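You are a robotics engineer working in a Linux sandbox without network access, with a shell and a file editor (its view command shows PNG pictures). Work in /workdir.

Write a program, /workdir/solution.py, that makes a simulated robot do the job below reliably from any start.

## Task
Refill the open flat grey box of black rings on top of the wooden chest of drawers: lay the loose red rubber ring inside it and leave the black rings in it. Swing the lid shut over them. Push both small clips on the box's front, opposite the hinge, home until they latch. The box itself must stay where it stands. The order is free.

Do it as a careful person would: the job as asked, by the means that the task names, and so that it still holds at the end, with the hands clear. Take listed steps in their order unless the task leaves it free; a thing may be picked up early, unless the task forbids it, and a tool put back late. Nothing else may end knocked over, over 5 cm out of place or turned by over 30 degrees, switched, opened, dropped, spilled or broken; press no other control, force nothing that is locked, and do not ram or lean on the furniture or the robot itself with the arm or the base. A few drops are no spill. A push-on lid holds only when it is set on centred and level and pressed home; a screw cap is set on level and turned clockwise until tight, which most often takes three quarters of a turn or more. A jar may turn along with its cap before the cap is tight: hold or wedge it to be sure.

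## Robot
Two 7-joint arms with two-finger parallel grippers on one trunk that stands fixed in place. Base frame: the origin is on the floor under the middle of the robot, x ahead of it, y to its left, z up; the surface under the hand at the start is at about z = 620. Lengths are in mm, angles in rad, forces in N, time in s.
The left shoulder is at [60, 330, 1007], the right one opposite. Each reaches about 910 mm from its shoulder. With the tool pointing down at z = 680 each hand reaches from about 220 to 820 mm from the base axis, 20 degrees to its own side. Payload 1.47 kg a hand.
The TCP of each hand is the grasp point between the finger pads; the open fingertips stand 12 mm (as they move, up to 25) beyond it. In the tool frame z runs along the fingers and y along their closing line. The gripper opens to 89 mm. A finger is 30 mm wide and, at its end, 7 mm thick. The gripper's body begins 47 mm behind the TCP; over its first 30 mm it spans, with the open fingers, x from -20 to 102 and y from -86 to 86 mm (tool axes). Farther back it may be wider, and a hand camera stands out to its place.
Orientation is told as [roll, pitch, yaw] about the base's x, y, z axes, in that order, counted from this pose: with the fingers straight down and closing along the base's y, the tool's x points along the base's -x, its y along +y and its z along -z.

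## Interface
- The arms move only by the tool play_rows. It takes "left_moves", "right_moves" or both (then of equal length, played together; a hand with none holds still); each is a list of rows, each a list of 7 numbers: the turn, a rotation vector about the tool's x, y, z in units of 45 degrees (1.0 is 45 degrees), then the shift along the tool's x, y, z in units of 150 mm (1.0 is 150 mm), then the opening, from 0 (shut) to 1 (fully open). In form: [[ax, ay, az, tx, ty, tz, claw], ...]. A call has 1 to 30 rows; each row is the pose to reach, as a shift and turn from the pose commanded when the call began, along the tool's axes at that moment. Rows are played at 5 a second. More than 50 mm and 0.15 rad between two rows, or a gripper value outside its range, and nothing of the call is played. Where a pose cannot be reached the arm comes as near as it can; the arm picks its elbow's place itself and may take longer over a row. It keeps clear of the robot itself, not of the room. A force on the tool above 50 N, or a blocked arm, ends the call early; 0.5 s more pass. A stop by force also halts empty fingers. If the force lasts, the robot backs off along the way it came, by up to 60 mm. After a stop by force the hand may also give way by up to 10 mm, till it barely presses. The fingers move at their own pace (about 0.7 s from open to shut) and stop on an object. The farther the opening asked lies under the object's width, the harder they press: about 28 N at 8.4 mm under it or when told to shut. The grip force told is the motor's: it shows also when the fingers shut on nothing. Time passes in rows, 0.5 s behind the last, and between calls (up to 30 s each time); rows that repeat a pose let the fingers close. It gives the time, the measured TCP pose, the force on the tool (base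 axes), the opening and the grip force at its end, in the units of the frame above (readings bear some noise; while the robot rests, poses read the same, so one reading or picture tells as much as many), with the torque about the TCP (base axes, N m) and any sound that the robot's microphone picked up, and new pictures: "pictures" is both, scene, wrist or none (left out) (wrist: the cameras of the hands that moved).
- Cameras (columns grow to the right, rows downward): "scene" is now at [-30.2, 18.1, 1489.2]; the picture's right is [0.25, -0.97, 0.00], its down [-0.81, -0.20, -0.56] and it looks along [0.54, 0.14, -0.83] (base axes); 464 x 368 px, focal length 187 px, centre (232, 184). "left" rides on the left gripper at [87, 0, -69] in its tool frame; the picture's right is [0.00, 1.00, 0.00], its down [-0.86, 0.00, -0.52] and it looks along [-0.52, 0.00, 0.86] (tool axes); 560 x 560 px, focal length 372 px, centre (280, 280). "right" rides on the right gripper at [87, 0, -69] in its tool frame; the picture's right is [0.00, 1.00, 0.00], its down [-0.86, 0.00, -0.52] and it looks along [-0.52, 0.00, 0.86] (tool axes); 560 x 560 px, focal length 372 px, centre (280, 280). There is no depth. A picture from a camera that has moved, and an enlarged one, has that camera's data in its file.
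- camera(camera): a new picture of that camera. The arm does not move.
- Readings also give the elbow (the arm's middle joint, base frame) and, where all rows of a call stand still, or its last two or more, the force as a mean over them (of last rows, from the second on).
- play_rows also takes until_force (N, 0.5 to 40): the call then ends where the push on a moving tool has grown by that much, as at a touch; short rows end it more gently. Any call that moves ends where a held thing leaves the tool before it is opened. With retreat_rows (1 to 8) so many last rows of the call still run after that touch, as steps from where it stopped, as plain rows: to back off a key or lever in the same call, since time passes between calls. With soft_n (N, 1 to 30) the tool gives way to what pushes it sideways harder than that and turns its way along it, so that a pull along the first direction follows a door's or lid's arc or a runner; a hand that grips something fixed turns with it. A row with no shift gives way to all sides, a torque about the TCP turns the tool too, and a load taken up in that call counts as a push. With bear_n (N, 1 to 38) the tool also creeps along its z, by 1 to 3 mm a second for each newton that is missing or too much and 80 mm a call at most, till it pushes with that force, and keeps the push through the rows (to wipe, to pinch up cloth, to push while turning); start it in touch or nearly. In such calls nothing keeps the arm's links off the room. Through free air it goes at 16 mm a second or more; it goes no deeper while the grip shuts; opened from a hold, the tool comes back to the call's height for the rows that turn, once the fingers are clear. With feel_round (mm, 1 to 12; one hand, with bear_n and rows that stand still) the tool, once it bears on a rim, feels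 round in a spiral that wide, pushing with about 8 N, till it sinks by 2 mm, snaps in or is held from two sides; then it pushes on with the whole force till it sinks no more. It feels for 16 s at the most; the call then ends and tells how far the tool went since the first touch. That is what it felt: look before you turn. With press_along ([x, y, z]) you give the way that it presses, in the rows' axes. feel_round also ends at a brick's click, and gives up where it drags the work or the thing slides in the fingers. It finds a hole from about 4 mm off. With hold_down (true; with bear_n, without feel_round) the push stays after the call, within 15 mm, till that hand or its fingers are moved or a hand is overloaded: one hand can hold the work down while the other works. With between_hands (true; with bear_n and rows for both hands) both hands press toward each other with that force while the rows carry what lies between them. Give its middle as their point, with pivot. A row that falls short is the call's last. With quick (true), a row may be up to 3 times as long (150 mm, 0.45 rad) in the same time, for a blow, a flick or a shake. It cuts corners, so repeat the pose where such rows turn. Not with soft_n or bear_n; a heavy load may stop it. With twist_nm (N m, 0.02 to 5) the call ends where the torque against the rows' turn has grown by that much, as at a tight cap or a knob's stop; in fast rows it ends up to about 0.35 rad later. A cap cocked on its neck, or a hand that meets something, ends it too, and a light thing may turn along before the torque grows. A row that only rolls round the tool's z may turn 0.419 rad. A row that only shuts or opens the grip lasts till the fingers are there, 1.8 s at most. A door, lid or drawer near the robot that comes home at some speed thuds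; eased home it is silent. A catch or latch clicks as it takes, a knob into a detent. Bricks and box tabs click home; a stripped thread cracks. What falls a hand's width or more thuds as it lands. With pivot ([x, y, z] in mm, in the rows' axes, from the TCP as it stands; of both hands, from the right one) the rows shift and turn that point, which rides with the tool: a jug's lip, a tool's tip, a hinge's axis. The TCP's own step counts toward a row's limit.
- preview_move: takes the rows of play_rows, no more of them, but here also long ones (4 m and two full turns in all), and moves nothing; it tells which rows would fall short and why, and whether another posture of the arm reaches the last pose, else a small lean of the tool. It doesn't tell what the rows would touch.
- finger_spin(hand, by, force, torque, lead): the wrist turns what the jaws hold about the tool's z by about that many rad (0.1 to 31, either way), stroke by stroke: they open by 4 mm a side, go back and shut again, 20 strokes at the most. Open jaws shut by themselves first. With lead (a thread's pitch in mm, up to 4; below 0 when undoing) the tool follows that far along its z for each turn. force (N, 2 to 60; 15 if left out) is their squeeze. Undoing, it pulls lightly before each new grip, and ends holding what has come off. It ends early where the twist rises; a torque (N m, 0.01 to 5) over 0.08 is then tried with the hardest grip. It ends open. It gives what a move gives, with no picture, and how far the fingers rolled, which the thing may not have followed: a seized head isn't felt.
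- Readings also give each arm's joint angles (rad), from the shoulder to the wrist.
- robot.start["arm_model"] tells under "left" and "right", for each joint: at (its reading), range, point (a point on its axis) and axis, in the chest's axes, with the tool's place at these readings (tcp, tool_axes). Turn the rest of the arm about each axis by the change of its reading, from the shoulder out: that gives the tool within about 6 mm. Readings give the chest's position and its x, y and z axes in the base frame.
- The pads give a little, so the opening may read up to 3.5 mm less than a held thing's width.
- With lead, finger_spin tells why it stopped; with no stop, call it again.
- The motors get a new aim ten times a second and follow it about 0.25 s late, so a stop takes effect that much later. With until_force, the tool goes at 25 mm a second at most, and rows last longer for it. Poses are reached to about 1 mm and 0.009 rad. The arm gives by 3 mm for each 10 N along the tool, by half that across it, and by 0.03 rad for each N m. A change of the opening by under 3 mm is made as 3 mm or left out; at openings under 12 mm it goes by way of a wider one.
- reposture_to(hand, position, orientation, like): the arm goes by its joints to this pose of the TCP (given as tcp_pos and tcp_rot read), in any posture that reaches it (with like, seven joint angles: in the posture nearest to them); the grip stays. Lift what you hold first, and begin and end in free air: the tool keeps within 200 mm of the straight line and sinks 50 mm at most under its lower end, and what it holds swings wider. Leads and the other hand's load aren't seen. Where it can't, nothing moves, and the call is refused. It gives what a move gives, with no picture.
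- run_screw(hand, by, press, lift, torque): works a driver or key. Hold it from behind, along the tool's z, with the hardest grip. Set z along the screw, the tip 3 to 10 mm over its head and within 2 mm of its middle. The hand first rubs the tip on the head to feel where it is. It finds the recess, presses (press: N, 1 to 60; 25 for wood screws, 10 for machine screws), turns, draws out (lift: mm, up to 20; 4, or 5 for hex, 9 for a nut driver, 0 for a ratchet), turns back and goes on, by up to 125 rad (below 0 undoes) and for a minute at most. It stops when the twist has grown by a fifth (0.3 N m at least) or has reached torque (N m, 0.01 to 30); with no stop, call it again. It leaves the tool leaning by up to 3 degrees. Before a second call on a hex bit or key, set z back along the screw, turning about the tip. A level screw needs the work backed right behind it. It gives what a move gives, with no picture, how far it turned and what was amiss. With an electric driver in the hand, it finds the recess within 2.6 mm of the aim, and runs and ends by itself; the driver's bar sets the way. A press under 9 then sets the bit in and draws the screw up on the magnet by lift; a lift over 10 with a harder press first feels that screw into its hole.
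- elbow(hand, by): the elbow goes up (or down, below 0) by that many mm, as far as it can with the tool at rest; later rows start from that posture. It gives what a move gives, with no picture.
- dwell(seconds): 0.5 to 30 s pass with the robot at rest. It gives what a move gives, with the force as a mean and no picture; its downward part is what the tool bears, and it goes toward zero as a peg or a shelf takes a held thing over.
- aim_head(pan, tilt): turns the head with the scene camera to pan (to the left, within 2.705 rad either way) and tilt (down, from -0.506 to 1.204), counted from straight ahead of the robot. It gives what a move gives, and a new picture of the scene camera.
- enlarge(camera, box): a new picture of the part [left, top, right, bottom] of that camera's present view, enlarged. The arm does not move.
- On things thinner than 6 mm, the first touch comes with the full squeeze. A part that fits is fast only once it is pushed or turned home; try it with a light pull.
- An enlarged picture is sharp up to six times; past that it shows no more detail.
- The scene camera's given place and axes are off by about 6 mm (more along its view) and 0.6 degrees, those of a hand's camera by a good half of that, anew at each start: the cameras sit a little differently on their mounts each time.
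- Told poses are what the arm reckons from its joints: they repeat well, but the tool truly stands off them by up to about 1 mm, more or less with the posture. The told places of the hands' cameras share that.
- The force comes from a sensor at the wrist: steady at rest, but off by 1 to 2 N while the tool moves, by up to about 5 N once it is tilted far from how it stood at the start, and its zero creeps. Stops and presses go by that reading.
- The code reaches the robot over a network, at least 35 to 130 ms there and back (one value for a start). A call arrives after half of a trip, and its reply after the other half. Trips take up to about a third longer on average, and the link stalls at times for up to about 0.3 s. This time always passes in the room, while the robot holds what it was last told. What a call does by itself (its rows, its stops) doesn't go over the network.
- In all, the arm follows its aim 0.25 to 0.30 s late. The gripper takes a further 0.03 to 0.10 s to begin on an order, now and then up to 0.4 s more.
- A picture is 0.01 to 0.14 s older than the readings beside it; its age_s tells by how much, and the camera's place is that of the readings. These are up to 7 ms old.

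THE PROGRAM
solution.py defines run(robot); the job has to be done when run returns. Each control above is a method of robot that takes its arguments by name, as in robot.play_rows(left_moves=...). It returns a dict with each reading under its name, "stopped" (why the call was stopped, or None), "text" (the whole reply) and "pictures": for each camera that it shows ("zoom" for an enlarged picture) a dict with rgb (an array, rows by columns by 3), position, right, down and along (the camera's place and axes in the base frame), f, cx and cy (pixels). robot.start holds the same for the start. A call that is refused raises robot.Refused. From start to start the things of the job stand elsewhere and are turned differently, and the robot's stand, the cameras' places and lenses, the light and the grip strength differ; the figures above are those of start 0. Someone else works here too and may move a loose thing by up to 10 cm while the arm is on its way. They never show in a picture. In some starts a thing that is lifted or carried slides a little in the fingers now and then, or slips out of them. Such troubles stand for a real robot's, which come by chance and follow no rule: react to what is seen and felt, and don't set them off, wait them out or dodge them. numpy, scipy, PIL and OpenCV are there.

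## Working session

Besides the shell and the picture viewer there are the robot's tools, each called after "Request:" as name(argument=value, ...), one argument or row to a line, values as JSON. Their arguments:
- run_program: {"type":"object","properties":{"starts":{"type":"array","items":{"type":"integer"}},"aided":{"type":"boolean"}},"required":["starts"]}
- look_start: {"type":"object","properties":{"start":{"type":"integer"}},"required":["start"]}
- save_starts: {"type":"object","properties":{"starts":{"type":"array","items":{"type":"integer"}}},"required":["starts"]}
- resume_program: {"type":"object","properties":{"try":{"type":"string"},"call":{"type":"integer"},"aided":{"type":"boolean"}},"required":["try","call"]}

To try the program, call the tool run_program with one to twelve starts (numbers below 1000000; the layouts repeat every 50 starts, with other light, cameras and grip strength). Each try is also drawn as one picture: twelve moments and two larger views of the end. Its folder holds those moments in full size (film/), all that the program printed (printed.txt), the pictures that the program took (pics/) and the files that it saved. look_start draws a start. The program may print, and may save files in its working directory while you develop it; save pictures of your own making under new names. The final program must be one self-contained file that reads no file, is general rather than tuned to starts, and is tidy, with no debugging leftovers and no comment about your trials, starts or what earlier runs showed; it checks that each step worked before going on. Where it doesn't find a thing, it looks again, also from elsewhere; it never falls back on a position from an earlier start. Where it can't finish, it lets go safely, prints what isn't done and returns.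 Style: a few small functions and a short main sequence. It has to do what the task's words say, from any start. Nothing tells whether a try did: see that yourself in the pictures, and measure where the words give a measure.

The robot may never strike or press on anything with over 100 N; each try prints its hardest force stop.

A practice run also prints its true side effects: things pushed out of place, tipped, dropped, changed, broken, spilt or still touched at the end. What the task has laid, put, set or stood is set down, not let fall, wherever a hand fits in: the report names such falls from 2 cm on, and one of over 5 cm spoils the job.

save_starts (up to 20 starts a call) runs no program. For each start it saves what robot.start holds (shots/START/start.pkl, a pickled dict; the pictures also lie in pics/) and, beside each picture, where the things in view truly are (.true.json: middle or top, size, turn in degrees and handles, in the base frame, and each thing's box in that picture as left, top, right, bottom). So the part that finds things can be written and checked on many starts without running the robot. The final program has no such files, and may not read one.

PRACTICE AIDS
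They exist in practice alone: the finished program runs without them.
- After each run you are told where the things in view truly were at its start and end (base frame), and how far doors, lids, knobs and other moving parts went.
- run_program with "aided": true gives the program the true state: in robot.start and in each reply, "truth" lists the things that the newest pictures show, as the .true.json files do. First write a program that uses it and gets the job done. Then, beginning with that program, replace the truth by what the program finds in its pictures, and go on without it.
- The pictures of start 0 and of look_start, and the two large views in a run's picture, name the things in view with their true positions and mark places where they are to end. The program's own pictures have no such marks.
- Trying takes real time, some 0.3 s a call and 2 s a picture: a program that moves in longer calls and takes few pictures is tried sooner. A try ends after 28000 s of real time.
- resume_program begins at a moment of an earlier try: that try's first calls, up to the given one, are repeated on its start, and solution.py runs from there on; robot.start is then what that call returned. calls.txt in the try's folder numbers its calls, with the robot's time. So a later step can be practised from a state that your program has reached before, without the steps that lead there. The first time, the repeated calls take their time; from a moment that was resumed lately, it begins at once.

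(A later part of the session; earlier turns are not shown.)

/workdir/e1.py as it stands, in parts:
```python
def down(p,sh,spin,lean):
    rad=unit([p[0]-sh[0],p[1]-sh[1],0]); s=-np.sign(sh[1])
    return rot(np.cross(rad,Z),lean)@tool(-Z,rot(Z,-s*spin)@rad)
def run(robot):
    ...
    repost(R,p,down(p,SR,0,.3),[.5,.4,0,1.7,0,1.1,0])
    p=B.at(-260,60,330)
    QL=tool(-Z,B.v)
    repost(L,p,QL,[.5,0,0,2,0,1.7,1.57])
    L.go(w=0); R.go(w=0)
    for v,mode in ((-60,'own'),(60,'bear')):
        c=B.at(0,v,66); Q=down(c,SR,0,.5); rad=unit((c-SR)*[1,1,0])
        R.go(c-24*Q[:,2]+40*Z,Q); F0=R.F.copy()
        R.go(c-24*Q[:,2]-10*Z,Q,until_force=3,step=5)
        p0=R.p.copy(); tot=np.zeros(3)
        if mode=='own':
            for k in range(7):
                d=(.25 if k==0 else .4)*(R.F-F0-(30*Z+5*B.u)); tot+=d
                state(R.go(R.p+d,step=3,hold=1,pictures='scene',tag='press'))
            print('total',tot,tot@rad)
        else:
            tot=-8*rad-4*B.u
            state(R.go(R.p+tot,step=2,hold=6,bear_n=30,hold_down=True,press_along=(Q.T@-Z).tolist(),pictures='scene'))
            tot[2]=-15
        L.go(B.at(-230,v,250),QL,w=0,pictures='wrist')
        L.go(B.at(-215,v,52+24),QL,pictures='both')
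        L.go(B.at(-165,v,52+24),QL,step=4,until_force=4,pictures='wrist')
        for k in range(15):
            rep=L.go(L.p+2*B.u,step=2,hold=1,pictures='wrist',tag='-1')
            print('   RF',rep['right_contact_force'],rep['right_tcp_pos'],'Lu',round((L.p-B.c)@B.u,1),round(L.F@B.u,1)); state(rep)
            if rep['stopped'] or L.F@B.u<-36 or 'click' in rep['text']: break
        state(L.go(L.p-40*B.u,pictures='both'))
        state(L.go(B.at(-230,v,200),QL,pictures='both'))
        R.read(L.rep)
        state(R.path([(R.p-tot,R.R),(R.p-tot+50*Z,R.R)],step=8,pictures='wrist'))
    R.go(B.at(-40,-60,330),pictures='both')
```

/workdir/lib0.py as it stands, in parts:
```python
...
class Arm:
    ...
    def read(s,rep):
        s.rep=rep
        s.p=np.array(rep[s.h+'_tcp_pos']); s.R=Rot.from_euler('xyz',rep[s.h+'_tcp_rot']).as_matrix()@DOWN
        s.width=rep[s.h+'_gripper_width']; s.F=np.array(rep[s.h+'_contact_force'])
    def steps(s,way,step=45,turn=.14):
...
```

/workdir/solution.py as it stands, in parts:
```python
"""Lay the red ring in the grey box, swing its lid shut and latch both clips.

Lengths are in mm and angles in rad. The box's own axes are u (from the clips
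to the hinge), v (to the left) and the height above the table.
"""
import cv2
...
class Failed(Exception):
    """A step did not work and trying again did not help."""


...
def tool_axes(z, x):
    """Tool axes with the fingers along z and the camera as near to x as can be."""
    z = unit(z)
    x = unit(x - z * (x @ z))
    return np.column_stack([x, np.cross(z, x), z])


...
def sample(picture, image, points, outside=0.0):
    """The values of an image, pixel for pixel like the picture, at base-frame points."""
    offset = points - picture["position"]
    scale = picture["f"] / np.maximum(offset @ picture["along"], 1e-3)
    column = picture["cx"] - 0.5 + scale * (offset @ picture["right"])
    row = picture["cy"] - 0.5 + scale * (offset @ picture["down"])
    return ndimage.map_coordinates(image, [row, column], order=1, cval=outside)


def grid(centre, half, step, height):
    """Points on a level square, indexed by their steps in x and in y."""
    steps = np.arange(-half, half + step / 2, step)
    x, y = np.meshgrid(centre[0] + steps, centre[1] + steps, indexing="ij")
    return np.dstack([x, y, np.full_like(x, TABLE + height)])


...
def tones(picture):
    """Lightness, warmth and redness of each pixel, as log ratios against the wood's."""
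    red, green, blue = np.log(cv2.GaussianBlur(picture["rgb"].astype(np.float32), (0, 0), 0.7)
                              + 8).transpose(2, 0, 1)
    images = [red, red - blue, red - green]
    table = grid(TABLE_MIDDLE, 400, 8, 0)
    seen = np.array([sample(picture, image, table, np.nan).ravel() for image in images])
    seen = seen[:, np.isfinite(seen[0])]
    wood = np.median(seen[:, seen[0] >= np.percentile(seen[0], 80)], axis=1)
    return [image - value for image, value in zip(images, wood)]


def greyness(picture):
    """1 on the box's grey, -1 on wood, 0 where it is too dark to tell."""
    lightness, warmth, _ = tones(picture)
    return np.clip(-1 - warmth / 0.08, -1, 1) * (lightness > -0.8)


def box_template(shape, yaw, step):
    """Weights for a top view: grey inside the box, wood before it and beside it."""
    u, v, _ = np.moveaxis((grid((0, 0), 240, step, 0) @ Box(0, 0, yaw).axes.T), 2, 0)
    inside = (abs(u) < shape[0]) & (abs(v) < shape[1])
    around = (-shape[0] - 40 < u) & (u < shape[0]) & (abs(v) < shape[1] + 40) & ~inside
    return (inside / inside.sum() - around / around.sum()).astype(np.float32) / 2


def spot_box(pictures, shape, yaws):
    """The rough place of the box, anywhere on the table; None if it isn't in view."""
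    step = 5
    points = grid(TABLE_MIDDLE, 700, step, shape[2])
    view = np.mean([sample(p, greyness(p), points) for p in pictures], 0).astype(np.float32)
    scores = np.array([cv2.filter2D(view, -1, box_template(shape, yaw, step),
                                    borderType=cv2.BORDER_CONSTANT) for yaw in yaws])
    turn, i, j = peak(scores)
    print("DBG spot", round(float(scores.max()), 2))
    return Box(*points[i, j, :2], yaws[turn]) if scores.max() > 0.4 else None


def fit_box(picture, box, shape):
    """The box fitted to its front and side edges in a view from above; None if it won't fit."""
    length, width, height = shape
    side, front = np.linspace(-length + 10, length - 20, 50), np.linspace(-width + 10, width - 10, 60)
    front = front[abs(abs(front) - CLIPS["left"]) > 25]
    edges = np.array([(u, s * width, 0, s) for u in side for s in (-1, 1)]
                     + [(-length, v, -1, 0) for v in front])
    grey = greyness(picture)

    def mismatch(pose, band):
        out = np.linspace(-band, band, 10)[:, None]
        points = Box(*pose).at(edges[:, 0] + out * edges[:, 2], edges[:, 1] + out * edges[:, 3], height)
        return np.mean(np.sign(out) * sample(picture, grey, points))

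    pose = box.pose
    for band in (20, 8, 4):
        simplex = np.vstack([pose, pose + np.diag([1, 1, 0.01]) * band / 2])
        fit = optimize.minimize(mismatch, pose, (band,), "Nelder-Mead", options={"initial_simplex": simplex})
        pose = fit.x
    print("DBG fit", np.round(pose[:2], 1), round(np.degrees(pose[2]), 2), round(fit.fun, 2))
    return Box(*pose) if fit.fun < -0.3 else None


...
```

```bash
cd /workdir && cat > dev.py <<'E'
"""Lay the red ring in the grey box, swing its lid shut and latch both clips.

Lengths are in mm and angles in rad. The box's own axes are u (from the clips
to the hinge), v (to the left) and the height above the table.
"""
import cv2
import numpy as np
from scipy import ndimage, optimize
from scipy.spatial.transform import Rotation

UP = np.array([0.0, 0.0, 1.0])
TOOL_DOWN = np.diag([-1.0, 1.0, -1.0])
CAMERA_ON_TOOL = np.array([87.0, 0.0, -69.0])
FINGERTIPS = 24.0               # how far shut fingers stand beyond the TCP

TABLE = 620.0
TABLE_MIDDLE = np.array([600.0, 0.0, TABLE])
TRAY = (151.0, 116.0, 40.0)     # half length, half width and height of the open box
LID = (155.0, 120.0, 66.0)      # the same with the lid shut
HINGE = 159.0                   # u of the hinge, which is level with the tray's rim
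LID_LENGTH = 314.0
CLIPS = {"right": -60.0, "left": 60.0}
RING_RADIUS = 19.5              # to the middle of its wall

VIEW_HEIGHT = 430.0             # of the camera, over the table
SAFE_HEIGHT = 310.0             # of the fingertips, to travel and to turn
CARRY_HEIGHT = 165.0            # of the fingertips, with the ring
LOOKOUTS = [(400, -300), (600, -300), (400, 0), (450, 250), (650, 0)]


class Failed(Exception):
    """A step did not work and trying again did not help."""


# ---------------------------------------------------------------- geometry

def unit(vector):
    return vector / np.linalg.norm(vector)


def level(heading):
    return np.array([np.cos(heading), np.sin(heading), 0.0])


def bearing(vector):
    return np.arctan2(vector[1], vector[0])


def apart(one, other):
    return np.hypot(one[0] - other[0], one[1] - other[1])


def above(point, height):
    return np.array([point[0], point[1], TABLE + height])


def tool_axes(z, x):
    """Tool axes with the fingers along z and the camera as near to x as can be."""
    z = unit(z)
    x = unit(x - z * (x @ z))
    return np.column_stack([x, np.cross(z, x), z])


class Box:
    """Where the box stands, and whether its lid is down."""

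    def __init__(self, x, y, yaw, shut=False):
        self.centre, self.yaw, self.shut = np.array([x, y, TABLE]), yaw, shut
        self.u, self.v = level(yaw), level(yaw + np.pi / 2)
        self.axes = np.array([self.u, self.v, UP])

    def at(self, u, v, height):
        return self.centre + np.stack(np.broadcast_arrays(u, v, height), -1) @ self.axes

    def on_lid(self, angle, radius, v, outward=0.0):
        """A point of the raised lid, by its distance from the hinge and from the lid's rim."""
        return self.at(HINGE - radius * np.cos(angle) + outward * np.sin(angle), v,
                       TRAY[2] + radius * np.sin(angle) + outward * np.cos(angle))

    def holds(self, point):
        return bool(np.all(np.abs(self.axes @ (point - self.centre))[:2] < TRAY[:2]))


# ------------------------------------------------------------------ seeing

def sample(picture, image, points, outside=0.0):
    """The values of an image, pixel for pixel like the picture, at base-frame points."""
    offset = points - picture["position"]
    scale = picture["f"] / np.maximum(offset @ picture["along"], 1e-3)
    column = picture["cx"] - 0.5 + scale * (offset @ picture["right"])
    row = picture["cy"] - 0.5 + scale * (offset @ picture["down"])
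    return ndimage.map_coordinates(image, [row, column], order=1, cval=outside)


def grid(centre, half, step, height):
    """Points on a level square, indexed by their steps in x and in y."""
    steps = np.arange(-half, half + step / 2, step)
    x, y = np.meshgrid(centre[0] + steps, centre[1] + steps, indexing="ij")
    return np.dstack([x, y, np.full_like(x, TABLE + height)])


def peak(scores):
    return np.unravel_index(np.argmax(scores), scores.shape)


def tones(picture):
    """Lightness, warmth and redness of each pixel, as log ratios against the wood's."""
    smooth = cv2.GaussianBlur(picture["rgb"].astype(np.float32), (0, 0), 0.7)
    red, green, blue = np.log(smooth + 8).transpose(2, 0, 1)
    images = [red, red - blue, red - green]
    table = grid(TABLE_MIDDLE, 400, 8, 0)
    seen = np.array([sample(picture, image, table, -9.0).ravel() for image in images])
    seen = seen[:, seen[0] > 0]
    wood = np.median(seen[:, seen[0] >= np.percentile(seen[0], 80)], axis=1)
    return [image - value for image, value in zip(images, wood)]


def greyness(picture):
    """1 on the box's grey, -1 on wood, 0 where it is too dark to tell."""
    lightness, warmth, _ = tones(picture)
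    return np.clip(-1 - warmth / 0.08, -1, 1) * (lightness > -0.8)


def box_template(yaw, step):
    """Weights for a top view: grey inside the box, wood before it and beside it."""
    u, v, _ = np.moveaxis(grid((0, 0), 240, step, 0) @ Box(0, 0, yaw).axes.T, 2, 0)
    inside = (abs(u) < TRAY[0]) & (abs(v) < TRAY[1])
    around = (-TRAY[0] - 40 < u) & (u < TRAY[0]) & (abs(v) < TRAY[1] + 40) & ~inside
    return (inside / inside.sum() - around / around.sum()).astype(np.float32) / 2


def spot_box(pictures, known=None):
    """The rough place of the box, turned about as it was when last seen; None if not in view."""
    step = 5
    yaws = known.yaw + np.linspace(-0.6, 0.6, 19) if known else np.linspace(-np.pi, np.pi, 90)
    points = grid(TABLE_MIDDLE, 700, step, TRAY[2])
    view = np.mean([sample(p, greyness(p), points) for p in pictures], 0).astype(np.float32)
    scores = np.array([cv2.filter2D(view, -1, box_template(yaw, step), borderType=cv2.BORDER_CONSTANT)
                       for yaw in yaws])
    turn, i, j = peak(scores)
    print("  spot", points[i, j, :2], round(np.degrees(yaws[turn])), round(float(scores.max()), 2))  # DBG
    return Box(*points[i, j, :2], yaws[turn]) if scores.max() > 0.4 else None


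def tray_floor(picture, box):
    """Points on the tray's floor, and which of them look black."""
    points = box.at(*np.mgrid[-140:141:2, -106:107:2], 6)
    return points, sample(picture, tones(picture)[0], points) < -0.8


def see_box(picture, known):
    """The box, fitted to its front and side edges in a view from above; None if they don't show."""
    rough = spot_box([picture], known)
    if rough is None:
        return None
    shut = tray_floor(picture, rough)[1].mean() < 0.02
    length, width, height = LID if shut else TRAY
    edges = np.array([(u, s * width, 0, s) for u in np.arange(-140, 130, 5) for s in (-1, 1)]
                     + [(-length, v, -1, 0) for v in np.r_[-105:-85:2, -34:35:2, 86:106:2]])
    grey = greyness(picture)

    def mismatch(pose, band):
        out = np.linspace(-band, band, 10)[:, None]
        u, v = edges[:, 0] + out * edges[:, 2], edges[:, 1] + out * edges[:, 3]
        return np.mean(np.sign(out) * sample(picture, grey, Box(*pose).at(u, v, height)))

    pose = np.array([*rough.centre[:2], rough.yaw])
    for band in (20, 8, 4):
        simplex = np.vstack([pose, pose + np.diag([1, 1, 0.01]) * band / 2])
        fit = optimize.minimize(mismatch, pose, (band,), "Nelder-Mead", options={"initial_simplex": simplex})
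        pose = fit.x
    print("  fit", np.round(pose[:2], 1), round(np.degrees(pose[2]), 2), round(fit.fun, 2), "dark", round(tray_floor(picture, rough)[1].mean(), 3))  # DBG
    return Box(*pose, shut) if fit.fun < -0.3 else None


def free_spot(picture, box):
    """The point of the tray's floor farthest from the black rings and the walls, as (u, v)."""
    points, black = tray_floor(picture, box)
    room = ndimage.distance_transform_edt(np.pad(~black, 1))[1:-1, 1:-1]
    print("  free", (box.axes @ (points[peak(room)] - box.centre))[:2].round(), 2 * room.max().round())  # DBG
    return (box.axes @ (points[peak(room)] - box.centre))[:2]


def lid_angle(picture, box):
    """How far the lid stands open, from its side edges in a view from the right."""
    return np.radians(106)


def clip_sticks_out(picture, box, v):
    """Whether a clip stands off the box's front, in a view from above."""
    points = box.at(*np.meshgrid(np.linspace(-180, -172, 5), np.linspace(v - 12, v + 12, 9)), 60)
    print("  clip", v, round(float(sample(picture, greyness(picture), points).mean()), 2))  # DBG
    return sample(picture, greyness(picture), points).mean() > -0.2


def see_ring(picture, least=0.6):
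    """The middle of the red ring, if that share of its wall shows at least; else None."""
    step = 1.5
    points = grid(TABLE_MIDDLE, 560, step, 4)
    red = sample(picture, np.clip(tones(picture)[2], -0.1, 0.5), points)
    share = 0
    for way in map(level, np.linspace(0, 2 * np.pi, 24, endpoint=False)):
        hole, wall, beside = (np.roll(red, np.rint(-way[:2] * radius / step).astype(int), (0, 1))
                              for radius in (RING_RADIUS - 10, RING_RADIUS, RING_RADIUS + 10))
        share = share + np.clip((wall - np.maximum(hole, beside)) / 0.2, -0.5, 1) / 24
    print("  ring", points[peak(ndimage.gaussian_filter(share, 1.2))][:2], round(float(share.max()), 2))  # DBG
    return points[peak(ndimage.gaussian_filter(share, 1.2))] if share.max() > least else None


def obstacles(picture, ring, box):
    """What stands on the table near the ring, as offsets from it, in a view from right above it."""
    points = grid(ring, 330, 3, 0)
    lightness, warmth, _ = (sample(picture, image, points, -9.0) for image in tones(picture))
    wood = ndimage.binary_opening((lightness > -0.5) & (abs(warmth) < 0.08), iterations=2)
    parts, _ = ndimage.label(wood)
    top = parts == np.argmax(np.bincount(parts[wood]))
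    table = cv2.fillConvexPoly(np.zeros(top.shape, np.uint8), cv2.convexHull(cv2.findNonZero(top.astype(np.uint8))), 1)
    things = ndimage.binary_erosion(table, iterations=3) & ~ndimage.binary_closing(wood)
    box_and_lid = box.at(*np.mgrid[-185:270:10, -120:121:10], 0).reshape(-1, 3)
    offsets = (np.vstack([points[things], box_and_lid]) - ring)[:, :2]
    cv2.imwrite("obst%d.png" % len(__import__("glob").glob("obst*.png")), (things * 128 + table * 64 + wood * 63).astype(np.uint8))  # DBG
    return offsets[np.hypot(*offsets.T) > 32]


def clearance(offsets, heading):
    """How far the gripper's body stays from these points with its camera towards heading."""
    x, y = offsets @ level(heading)[:2], offsets @ level(heading + np.pi / 2)[:2]
    return np.min(np.maximum.reduce([x - 102, -25 - x, abs(y) - 86]))


# ------------------------------------------------------------------ moving

class Arm:
    """One arm, moved through poses (TCP position, tool axes) given in the base frame."""

    def __init__(self, robot, hand):
        self.robot, self.hand = robot, hand
        self.side = 1 if hand == "left" else -1
        self.shoulder = np.add(robot.start["chest position"], [60, 330 * self.side, 0])
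        self.opening = 89.0
        self.read(robot.start)

    def read(self, reply):
        self.reply = reply
        self.position = np.array(reply[self.hand + "_tcp_pos"])
        self.axes = Rotation.from_euler("xyz", reply[self.hand + "_tcp_rot"]).as_matrix() @ TOOL_DOWN
        self.force = np.array(reply[self.hand + "_contact_force"])
        self.width = reply[self.hand + "_gripper_width"]
        self.tip = self.position + FINGERTIPS * self.axes[:, 2]
        dbg(self, reply)  # DBG

    def row(self, position, axes):
        turn = Rotation.from_matrix(self.axes.T @ axes).as_rotvec() / (np.pi / 4)
        shift = self.axes.T @ (position - self.position) / 150
        return np.r_[turn, shift, self.opening / 89].tolist()

    def play(self, way, step=40.0, rest=1, **options):
        """Go through the poses in straight lines; False if a touch or a slip stopped the arm."""
        poses, (start, start_axes) = [], (self.position, self.axes)
        for goal, axes in way:
            turn = Rotation.from_matrix(start_axes.T @ axes).as_rotvec()
            count = 1 + int(max(np.linalg.norm(goal - start) / step, np.linalg.norm(turn) / 0.12))
            poses += [(start + (goal - start) * share, start_axes @ Rotation.from_rotvec(turn * share).as_matrix())
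                      for share in np.arange(1, count + 1) / count]
            start, start_axes = goal, axes
        poses += poses[-1:] * rest
        for first in range(0, len(poses), 30):
            rows = [self.row(*pose) for pose in poses[first:first + 30]]
            self.read(self.robot.play_rows(**{self.hand + "_moves": rows}, **options))
            if self.reply["stopped"]:
                return False
        return True

    def shift(self, by, **options):
        return self.play([(self.position + by, self.axes)], **options)

    def grip(self, opening):
        self.opening = opening
        self.shift(0, rest=3)

    def rise(self, height=SAFE_HEIGHT):
        if self.tip[2] < TABLE + height - 20:
            self.shift(UP * (TABLE + height - self.tip[2]))

    def outward(self, point):
        return bearing(point - self.shoulder)

    def hanging(self, tip, heading, lean=None):
        """The pose with the fingers down at tip, leant outwards as far as the reach needs."""
        if lean is None:
            lean = np.interp(apart(tip, self.shoulder), [690, 790], [0, 0.55])
        axes = tool_axes(level(self.outward(tip)) * np.sin(lean) - UP * np.cos(lean), level(heading))
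        return tip - FINGERTIPS * axes[:, 2], axes

    def travel(self, position, axes):
        """Go to a pose with the fingers down, turning so that the camera never passes the shoulder."""
        first, last = ((bearing(a[:, 0]) - self.outward(p) + np.pi) % (2 * np.pi) - np.pi
                       for p, a in ((self.position, self.axes), (position, axes)))
        way = []
        for share in (0.25, 0.5, 0.75):
            point = self.position + share * (position - self.position)
            fingers = self.axes[:, 2] + share * (axes[:, 2] - self.axes[:, 2])
            way.append((point, tool_axes(fingers, level(self.outward(point) + first + share * (last - first)))))
        return self.play(way + [(position, axes)])

    def reposture(self, axes, like):
        """Turn the tool on the spot by way of the joints, into the posture nearest to like."""
        orientation = Rotation.from_matrix(axes @ TOOL_DOWN).as_euler("xyz")
        self.read(self.robot.reposture_to(hand=self.hand, position=self.position.tolist(),
                                          orientation=orientation.tolist(), like=like))

    def look(self):
        return self.robot.camera(camera=self.hand)["pictures"][self.hand]

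    def look_down(self, place):
        """A picture from right above a place; close to the shoulder the camera turns aside."""
        camera = above(place, VIEW_HEIGHT)
        heading = self.outward(camera) + np.interp(apart(camera, self.shoulder), [350, 600], [1.8, 0])
        axes = tool_axes(0.45 * level(heading) - UP, level(heading))
        self.rise()
        self.opening = 89.0
        self.travel(camera - axes @ CAMERA_ON_TOOL, axes)
        return self.look()

    def heard(self, sound):
        return sound in self.reply["text"]


# --------------------------------------------------------------- the steps

def search(arm, hints, see, middle, name):
    """Look down at the hinted places, then all over the table, until a thing is under the camera."""
    for place in [*hints, *LOOKOUTS]:
        for _ in range(3):
            picture = arm.look_down(place)
            thing = see(picture)
            if thing is None or apart(middle(thing), arm.shoulder) > 850:
                break
            if apart(middle(thing), place) < 45:
                return thing, picture
            place = middle(thing)
    raise Failed(f"{name} is not to be seen within reach")


def find_box(arm, known):
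    hints = [known.centre] if known else []
    return search(arm, hints, lambda picture: see_box(picture, known), lambda box: box.centre, "the box")


def find_ring(arm, hints):
    return search(arm, hints, see_ring, lambda ring: ring, "the red ring")


def holding(arm):
    return arm.opening < 30 and arm.width > arm.opening + 1.2


def pick_up(arm, ring, offsets):
    """Take the ring across its middle; False if it has gone or doesn't come along."""
    headings = arm.outward(ring) + np.linspace(-2.7, 2.7, 55)
    heading = max(headings, key=lambda h: min(clearance(offsets, h), 45) - abs(h - arm.outward(ring)))
    print("  heading", round(np.degrees(heading)), "clearance", round(clearance(offsets, heading)))  # DBG
    arm.opening = 70.0
    arm.travel(*arm.hanging(above(ring, SAFE_HEIGHT), heading))
    for height, options in ((220, {}), (45, {"until_force": 8})):
        if not arm.play([arm.hanging(above(ring, height), heading)], **options):
            return False
        seen = see_ring(arm.look())
        if seen is None or apart(seen, ring) > 18:
            return False
        ring = seen
    way = [arm.hanging(above(ring, height), heading) for height in (25, -12)]
    arm.play(way, step=4, until_force=3)
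    if arm.tip[2] > TABLE + 12:
        return False
    arm.shift(7 * UP)
    arm.grip(22.0)
    return holding(arm) and arm.shift(30 * UP, step=10) and arm.shift((CARRY_HEIGHT - 30) * UP) and holding(arm)


def set_down(arm):
    """Lower the ring until it touches, and let go."""
    arm.shift(UP * (TABLE - 12 - arm.tip[2]), step=5, until_force=3)
    arm.shift(1.5 * UP)
    arm.grip(58.0)
    arm.shift(40 * UP, step=10)


def lay_in(arm, box, spot):
    """Carry the ring over the free spot and set it down there, unless it slips out on the way."""
    def over(height):
        tip = box.at(*spot, height)
        return arm.hanging(tip, arm.outward(tip))

    if arm.travel(*over(CARRY_HEIGHT)):
        box = see_box(arm.look(), box) or box
        if arm.play([over(CARRY_HEIGHT), over(55)], step=25) and holding(arm):
            set_down(arm)
    if holding(arm):
        set_down(arm)


def refill(arm, box, hints):
    """Bring the red ring into the box."""
    for _ in range(6):
        box, picture = find_box(arm, box)
        ring = see_ring(picture)
        if ring is not None and box.holds(ring):
            return box
        if box.shut:
            raise Failed("the lid is down")
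        spot = free_spot(picture, box)
        ring, picture = find_ring(arm, hints if ring is None else [ring])
        hints = [ring]
        if not box.holds(ring) and pick_up(arm, ring, obstacles(picture, ring, box)):
            lay_in(arm, box, spot)
    raise Failed("the ring can't be taken or doesn't stay in the fingers")


def fork(box, angle, radius=270.0):
    """The pose in which the open jaws straddle the lid's right edge, which lies on the lower pad."""
    dip, swing = np.interp(angle, [0.26, 1.75], [0.78, 0.35]), np.interp(angle, [0.26, 1.75], [0, 0.26])
    fingers = np.array([np.sin(swing) * np.cos(dip), np.cos(swing) * np.cos(dip), -np.sin(dip)]) @ box.axes
    edge = box.on_lid(angle, radius, -LID[1])
    axes = tool_axes(fingers, box.on_lid(angle, 0, -LID[1]) - edge)
    overlap = np.interp(angle, [1.3, 1.8], [28, 54])
    return edge - axes @ [0, 44.5, 12 - overlap], axes


def swing_lid(arm, box):
    """Lead the lid over its dead point and down between the open jaws, then slip out from under it."""
    beside = box.at(80, -320, VIEW_HEIGHT - FINGERTIPS)
    arm.travel(*arm.hanging(beside, bearing(beside - box.at(200, -60, 0))))
    angles = np.linspace(lid_angle(arm.look(), box) - 0.13, 0.11, 20)
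    position, axes = fork(box, angles[0])
    arm.reposture(axes, like=[0.1, 0.4, 0, 1.9, 2.2, 0.5, 0.9])
    arm.play([(position - 100 * axes[:, 2], axes)])
    if arm.play([(position, axes)], step=10, until_force=10):
        arm.play([fork(box, angle) for angle in angles], step=15)
        position, axes = fork(box, angles[-1])
        way = [(position + out * box.v + down * UP, axes) for out, down in ((-14, -1), (-24, -9), (-45, -9))]
        arm.play(way, step=12)
    arm.shift(-100 * arm.axes[:, 2])
    arm.rise(VIEW_HEIGHT - FINGERTIPS)
    arm.reposture(tool_axes(-UP, level(arm.outward(arm.position))), like=[0.3, 0, 0, 2, 0, 1.2, 0])


def shut_lid(arm, box):
    for _ in range(3):
        swing_lid(arm, box)
        box, _ = find_box(arm, box)
        if box.shut:
            return box
    raise Failed("the lid stays open")


def hold_box(arm, box, v):
    """Press on the lid in line with a clip; returns the shift that takes the push off again."""
    spot = box.at(-20, v, LID[2])
    outward = level(arm.outward(spot))
    spot -= outward * max(0, apart(spot, arm.shoulder) - 780)
    position, axes = arm.hanging(spot, bearing(outward), lean=0.5)
    arm.opening = 0.0
    arm.travel(position + 100 * UP, axes)
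    arm.play([(position + 25 * UP, axes)])
    arm.shift(-35 * UP, step=5, until_force=3)
    print("  lid top", round(arm.tip[2] - TABLE, 1))  # DBG
    if abs(arm.tip[2] - spot[2]) > 9:
        raise Failed("the lid doesn't lie flat on the box")
    give = -8 * outward - 4 * box.u      # the arm bends outwards under the push
    arm.shift(give, step=2, rest=6, bear_n=30, hold_down=True, press_along=(-UP @ axes).tolist())
    return 15 * UP - give


def push_clip(arm, box, v):
    """Push a clip with the shut fingers until it clicks; False if it doesn't."""
    heading = bearing(box.v)
    arm.travel(*arm.hanging(box.at(-225, v, 220), heading))
    arm.play([arm.hanging(box.at(-215, v, 120), heading)])
    clicked = False
    if arm.play([arm.hanging(box.at(-212, v, 51), heading)], until_force=6):
        arm.play([arm.hanging(box.at(-175, v, 51), heading)], step=4, until_force=4)
        for _ in range(30):
            clicked = arm.heard("click")
            if clicked or arm.force @ box.u < -38 or (arm.tip - box.centre) @ box.u > -160:
                break
            arm.shift(2 * box.u)
        print("  push", clicked, round(arm.force @ box.u, 1), round((arm.tip - box.centre) @ box.u, 1))  # DBG
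        arm.shift(-35 * box.u, step=12)
    arm.rise(220)
    return clicked


def latch(left, right, box, v):
    """Latch one clip with the left hand while the right hand keeps the box from sliding."""
    for _ in range(3):
        release = hold_box(right, box, v)
        clicked = push_clip(left, box, v)
        right.shift(release, step=8, rest=0)
        right.rise()
        left.travel(*left.hanging(box.at(-280, 150, SAFE_HEIGHT), bearing(box.v)))
        box, picture = find_box(right, box)
        if not clip_sticks_out(picture, box, v) and clicked:
            return box
    raise Failed("the clip doesn't latch")


def park(arm):
    """Let go of the ring if it is still held, and take the hand up and aside."""
    if holding(arm):
        set_down(arm)
    arm.rise()
    tip = above(arm.shoulder + [300, 70 * arm.side, 0], 450)
    arm.travel(*arm.hanging(tip, arm.outward(tip)))


def run(robot):
    left, right = Arm(robot, "left"), Arm(robot, "right")
    pictures = [robot.start["pictures"][name] for name in ("right", "left", "scene")]
    glimpses = [see_ring(picture, least) for least in (0.6, 0.3) for picture in pictures]
    hints = [ring for ring in glimpses if ring is not None and apart(ring, right.shoulder) < 780]
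    to_do = ["lay the ring in the box", "shut the lid", *(f"latch the {name} clip" for name in CLIPS)]
    try:
        park(left)
        box = refill(right, spot_box(pictures), hints)
        to_do.pop(0)
        box = shut_lid(right, box)
        to_do.pop(0)
        left.grip(0.0)
        for v in CLIPS.values():
            box = latch(left, right, box, v)
            to_do.pop(0)
    except (Failed, robot.Refused) as trouble:
        print(f"Stopped: {trouble}. Not done: {', '.join(to_do)}.")
    park(right)
    park(left)


def dbg(arm, reply):  # DBG
    import inspect  # DBG
    names = [f.function for f in inspect.stack()[2:6]]  # DBG
    extra = [l for l in reply["text"].split("\n") if not l.startswith(("stopped", "left_", "right_", "chest", "head", "time_s"))]  # DBG
    T = {t["name"][5:]: t.get("now", t["centre"][:3] + [t.get("yaw")]) for t in reply.get("truth", []) if t["name"].startswith(("seal", "sili"))}  # DBG
    print(f"{reply['time_s']:6.1f} {arm.hand[0]} {'<'.join(names):40s} tip {(arm.tip - TABLE * UP).round()} F {arm.force} w {arm.width}/{reply[arm.hand + '_grasp_force']} q {np.round(reply[arm.hand + '_joint angles'], 1)}", (reply["stopped"] or "")[:110], *extra)  # DBG
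E
cp dev.py solution.py; python3 -c "import solution"
```

```text
(no output)
```

Request:
run_program(
  starts=[11],
  aided=true,
)

```text
start 11: the program ran to its end; ended at 277 s after 134 calls; force stops 0; side effects: seal box was pushed out of place; picture: runs/010_start11/film.png
truly, at the start (base frame, mm): silicone seal middle [354.0, 47.0, 623.0], turned -122.0 degrees; seal box middle [619.0, 0.0, 640.0], turned -120.0 degrees; seal box lid middle [821.0, -116.0, 803.0], turned to 110.0 degrees (shut 0.0, open 110.0); seal box left clip middle [499.0, 139.0, 664.0], turned to 30.0 degrees (shut 0.0, open 80.0); seal box right clip middle [439.0, 35.0, 664.0], turned to 30.0 degrees (shut 0.0, open 80.0); cap middle [419.0, -270.0, 749.0], turned 140.0 degrees
truly, at the end (base frame, mm): silicone seal middle [671.0, 36.0, 626.0], turned 86.0 degrees; seal box middle [676.0, 38.0, 640.0], turned -114.0 degrees; seal box lid middle [676.0, 38.0, 681.0], turned to -0.0 degrees (shut 0.0, open 110.0); seal box left clip middle [555.0, 158.0, 668.0], turned to 0.0 degrees (shut 0.0, open 80.0); seal box right clip middle [505.0, 49.0, 668.0], turned to 0.0 degrees (shut 0.0, open 80.0); cap middle [359.0, -400.0, 749.0], turned 90.0 degrees; cap middle [419.0, -270.0, 749.0], turned 140.0 degrees; sample bottle middle [359.0, -400.0, 688.0], turned 90.0 degrees; reagent bottle middle [419.0, -270.0, 688.0], turned 140.0 degrees; ear defenders middle [419.0, 300.0, 661.0], turned 160.0 degrees
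truly, parts that move: seal box lid turns from 0 (shut) to 110 (open) degrees: 110 at the start, -0 to 110 on the way, -0 at the end; seal box left clip turns from 0 (shut) to 80 (open) degrees: 30 at the start, 0 to 30.3 on the way, 0 at the end; seal box right clip turns from 0 (shut) to 80 (open) degrees: 30 at the start, -0 to 30.2 on the way, 0 at the end; top sheet stock chest drawer slides from 0 (shut) to 613 (open) mm: 0 at the start, 0 to 0 on the way, 0 at the end; second sheet stock chest drawer slides from 0 (shut) to 613 (open) mm: 0 at the start, 0 to 0 on the way, 0 at the end; third sheet stock chest drawer slides from 0 (shut) to 613 (open) mm: 0 at the start, 0 to 0 on the way, 0 at the end; counting scale pan slides from -3 (shut) to 14 (open) mm: 0 at the start, 0 to 0 on the way, 0 at the end; battery charger switch turns from 0 (shut) to 90 (open) degrees: 0 at the start, 0 to 0 on the way, 0 at the end
0/22.6 q [ 0.2  0.6  0.1  2.1 -0.1  0.5  1.6]  left joints allow a turn about the tool's z of: [5.236, -2.269]
 257.4 l play<shift<push_clip<latch               tip [534. 164.  51.] F [-8.   2.4  3.1] w 0.0/22.6 q [ 0.2  0.6  0.1  2.1 -0.1  0.5  1.6]  left joints allow a turn about the tool's z of: [5.236, -2.269]
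 258.4 l play<shift<push_clip<latch               tip [535. 164.  51.] F [-11.1   3.    6.4] w 0.0/23.0 q [ 0.2  0.6  0.1  2.1 -0.1  0.5  1.6]  left joints allow a turn about the tool's z of: [5.236, -2.269]
 259.4 l play<shift<push_clip<latch               tip [537. 163.  51.] F [-9.5  3.5  5.3] w 0.0/22.4 q [ 0.2  0.6  0.1  2.1 -0.1  0.5  1.6]  left joints allow a turn about the tool's z of: [5.236, -2.269] heard: click
  push True -10.1 -169.3
 260.8 l play<shift<push_clip<latch               tip [509. 175.  50.] F [ 0.  -0.2  0.2] w 0.0/22.3 q [ 0.2  0.6  0.1  2.2 -0.1  0.4  1.6]  left joints allow a turn about the tool's z of: [5.236, -2.269]
 262.6 l play<shift<rise<push_clip                tip [508. 175. 220.] F [-0.6 -0.1 -0.4] w 0.0/22.3 q [ 0.2  0.2  0.1  2.2 -0.   0.8  1.5]  left joints allow a turn about the tool's z of: [5.236, -1.571]
 263.8 r play<shift<latch<run                     tip [677. 104.  74.] F [-4.6 -3.4 16.7] w 0.0/22.2 q [ 0.6  1.   0.1  1.4 -0.2  0.2  0.1]  right joints allow a turn about the tool's z of: [3.665, -3.665]
 265.8 r play<shift<rise<latch                    tip [676. 102. 296.] F [ 0.2 -0.4 -0.2] w 0.0/20.1 q [ 0.5  0.6  0.1  1.4 -0.1  0.6  0.1]  right joints allow a turn about the tool's z of: [3.491, -3.491]
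 268.2 l play<travel<latch<run                    tip [473. 290. 310.] F [-0.2 -0.4 -0.2] w 0.0/22.6 q [ 0.1 -0.2  0.   2.3  0.   1.   1.2]  left joints allow a turn about the tool's z of: [4.363, -1.745]
 269.8 r play<travel<look_down<search             tip [631.  18. 309.] F [ 0.  -0.1  0. ] w 88.8/0.0 q [ 0.4  0.4  0.2  1.7 -0.1  0.6  0. ]  right joints allow a turn about the tool's z of: [3.665, -3.665]
  spot [645.  40.] -24 0.73
  fit [670.3  41.7] -24.33 -0.6 dark 0.0
  clip 60.0 -1.0
 274.0 r play<travel<park<run                     tip [ 359. -398.  452.] F [ 0.3 -0.4  0. ] w 88.8/0.2 q [-0.  -0.6 -0.1  2.2 -0.1  1.5  0.1]  right joints allow a turn about the tool's z of: [4.538, -4.538]
 276.6 l play<travel<park<run                     tip [359. 399. 450.] F [-0.1 -0.3  0.1] w 0.0/22.2 q [ 0.1 -0.6 -0.2  2.2 -0.1  1.5  0.1]  left joints allow a turn about the tool's z of: [4.538, -4.538]
```

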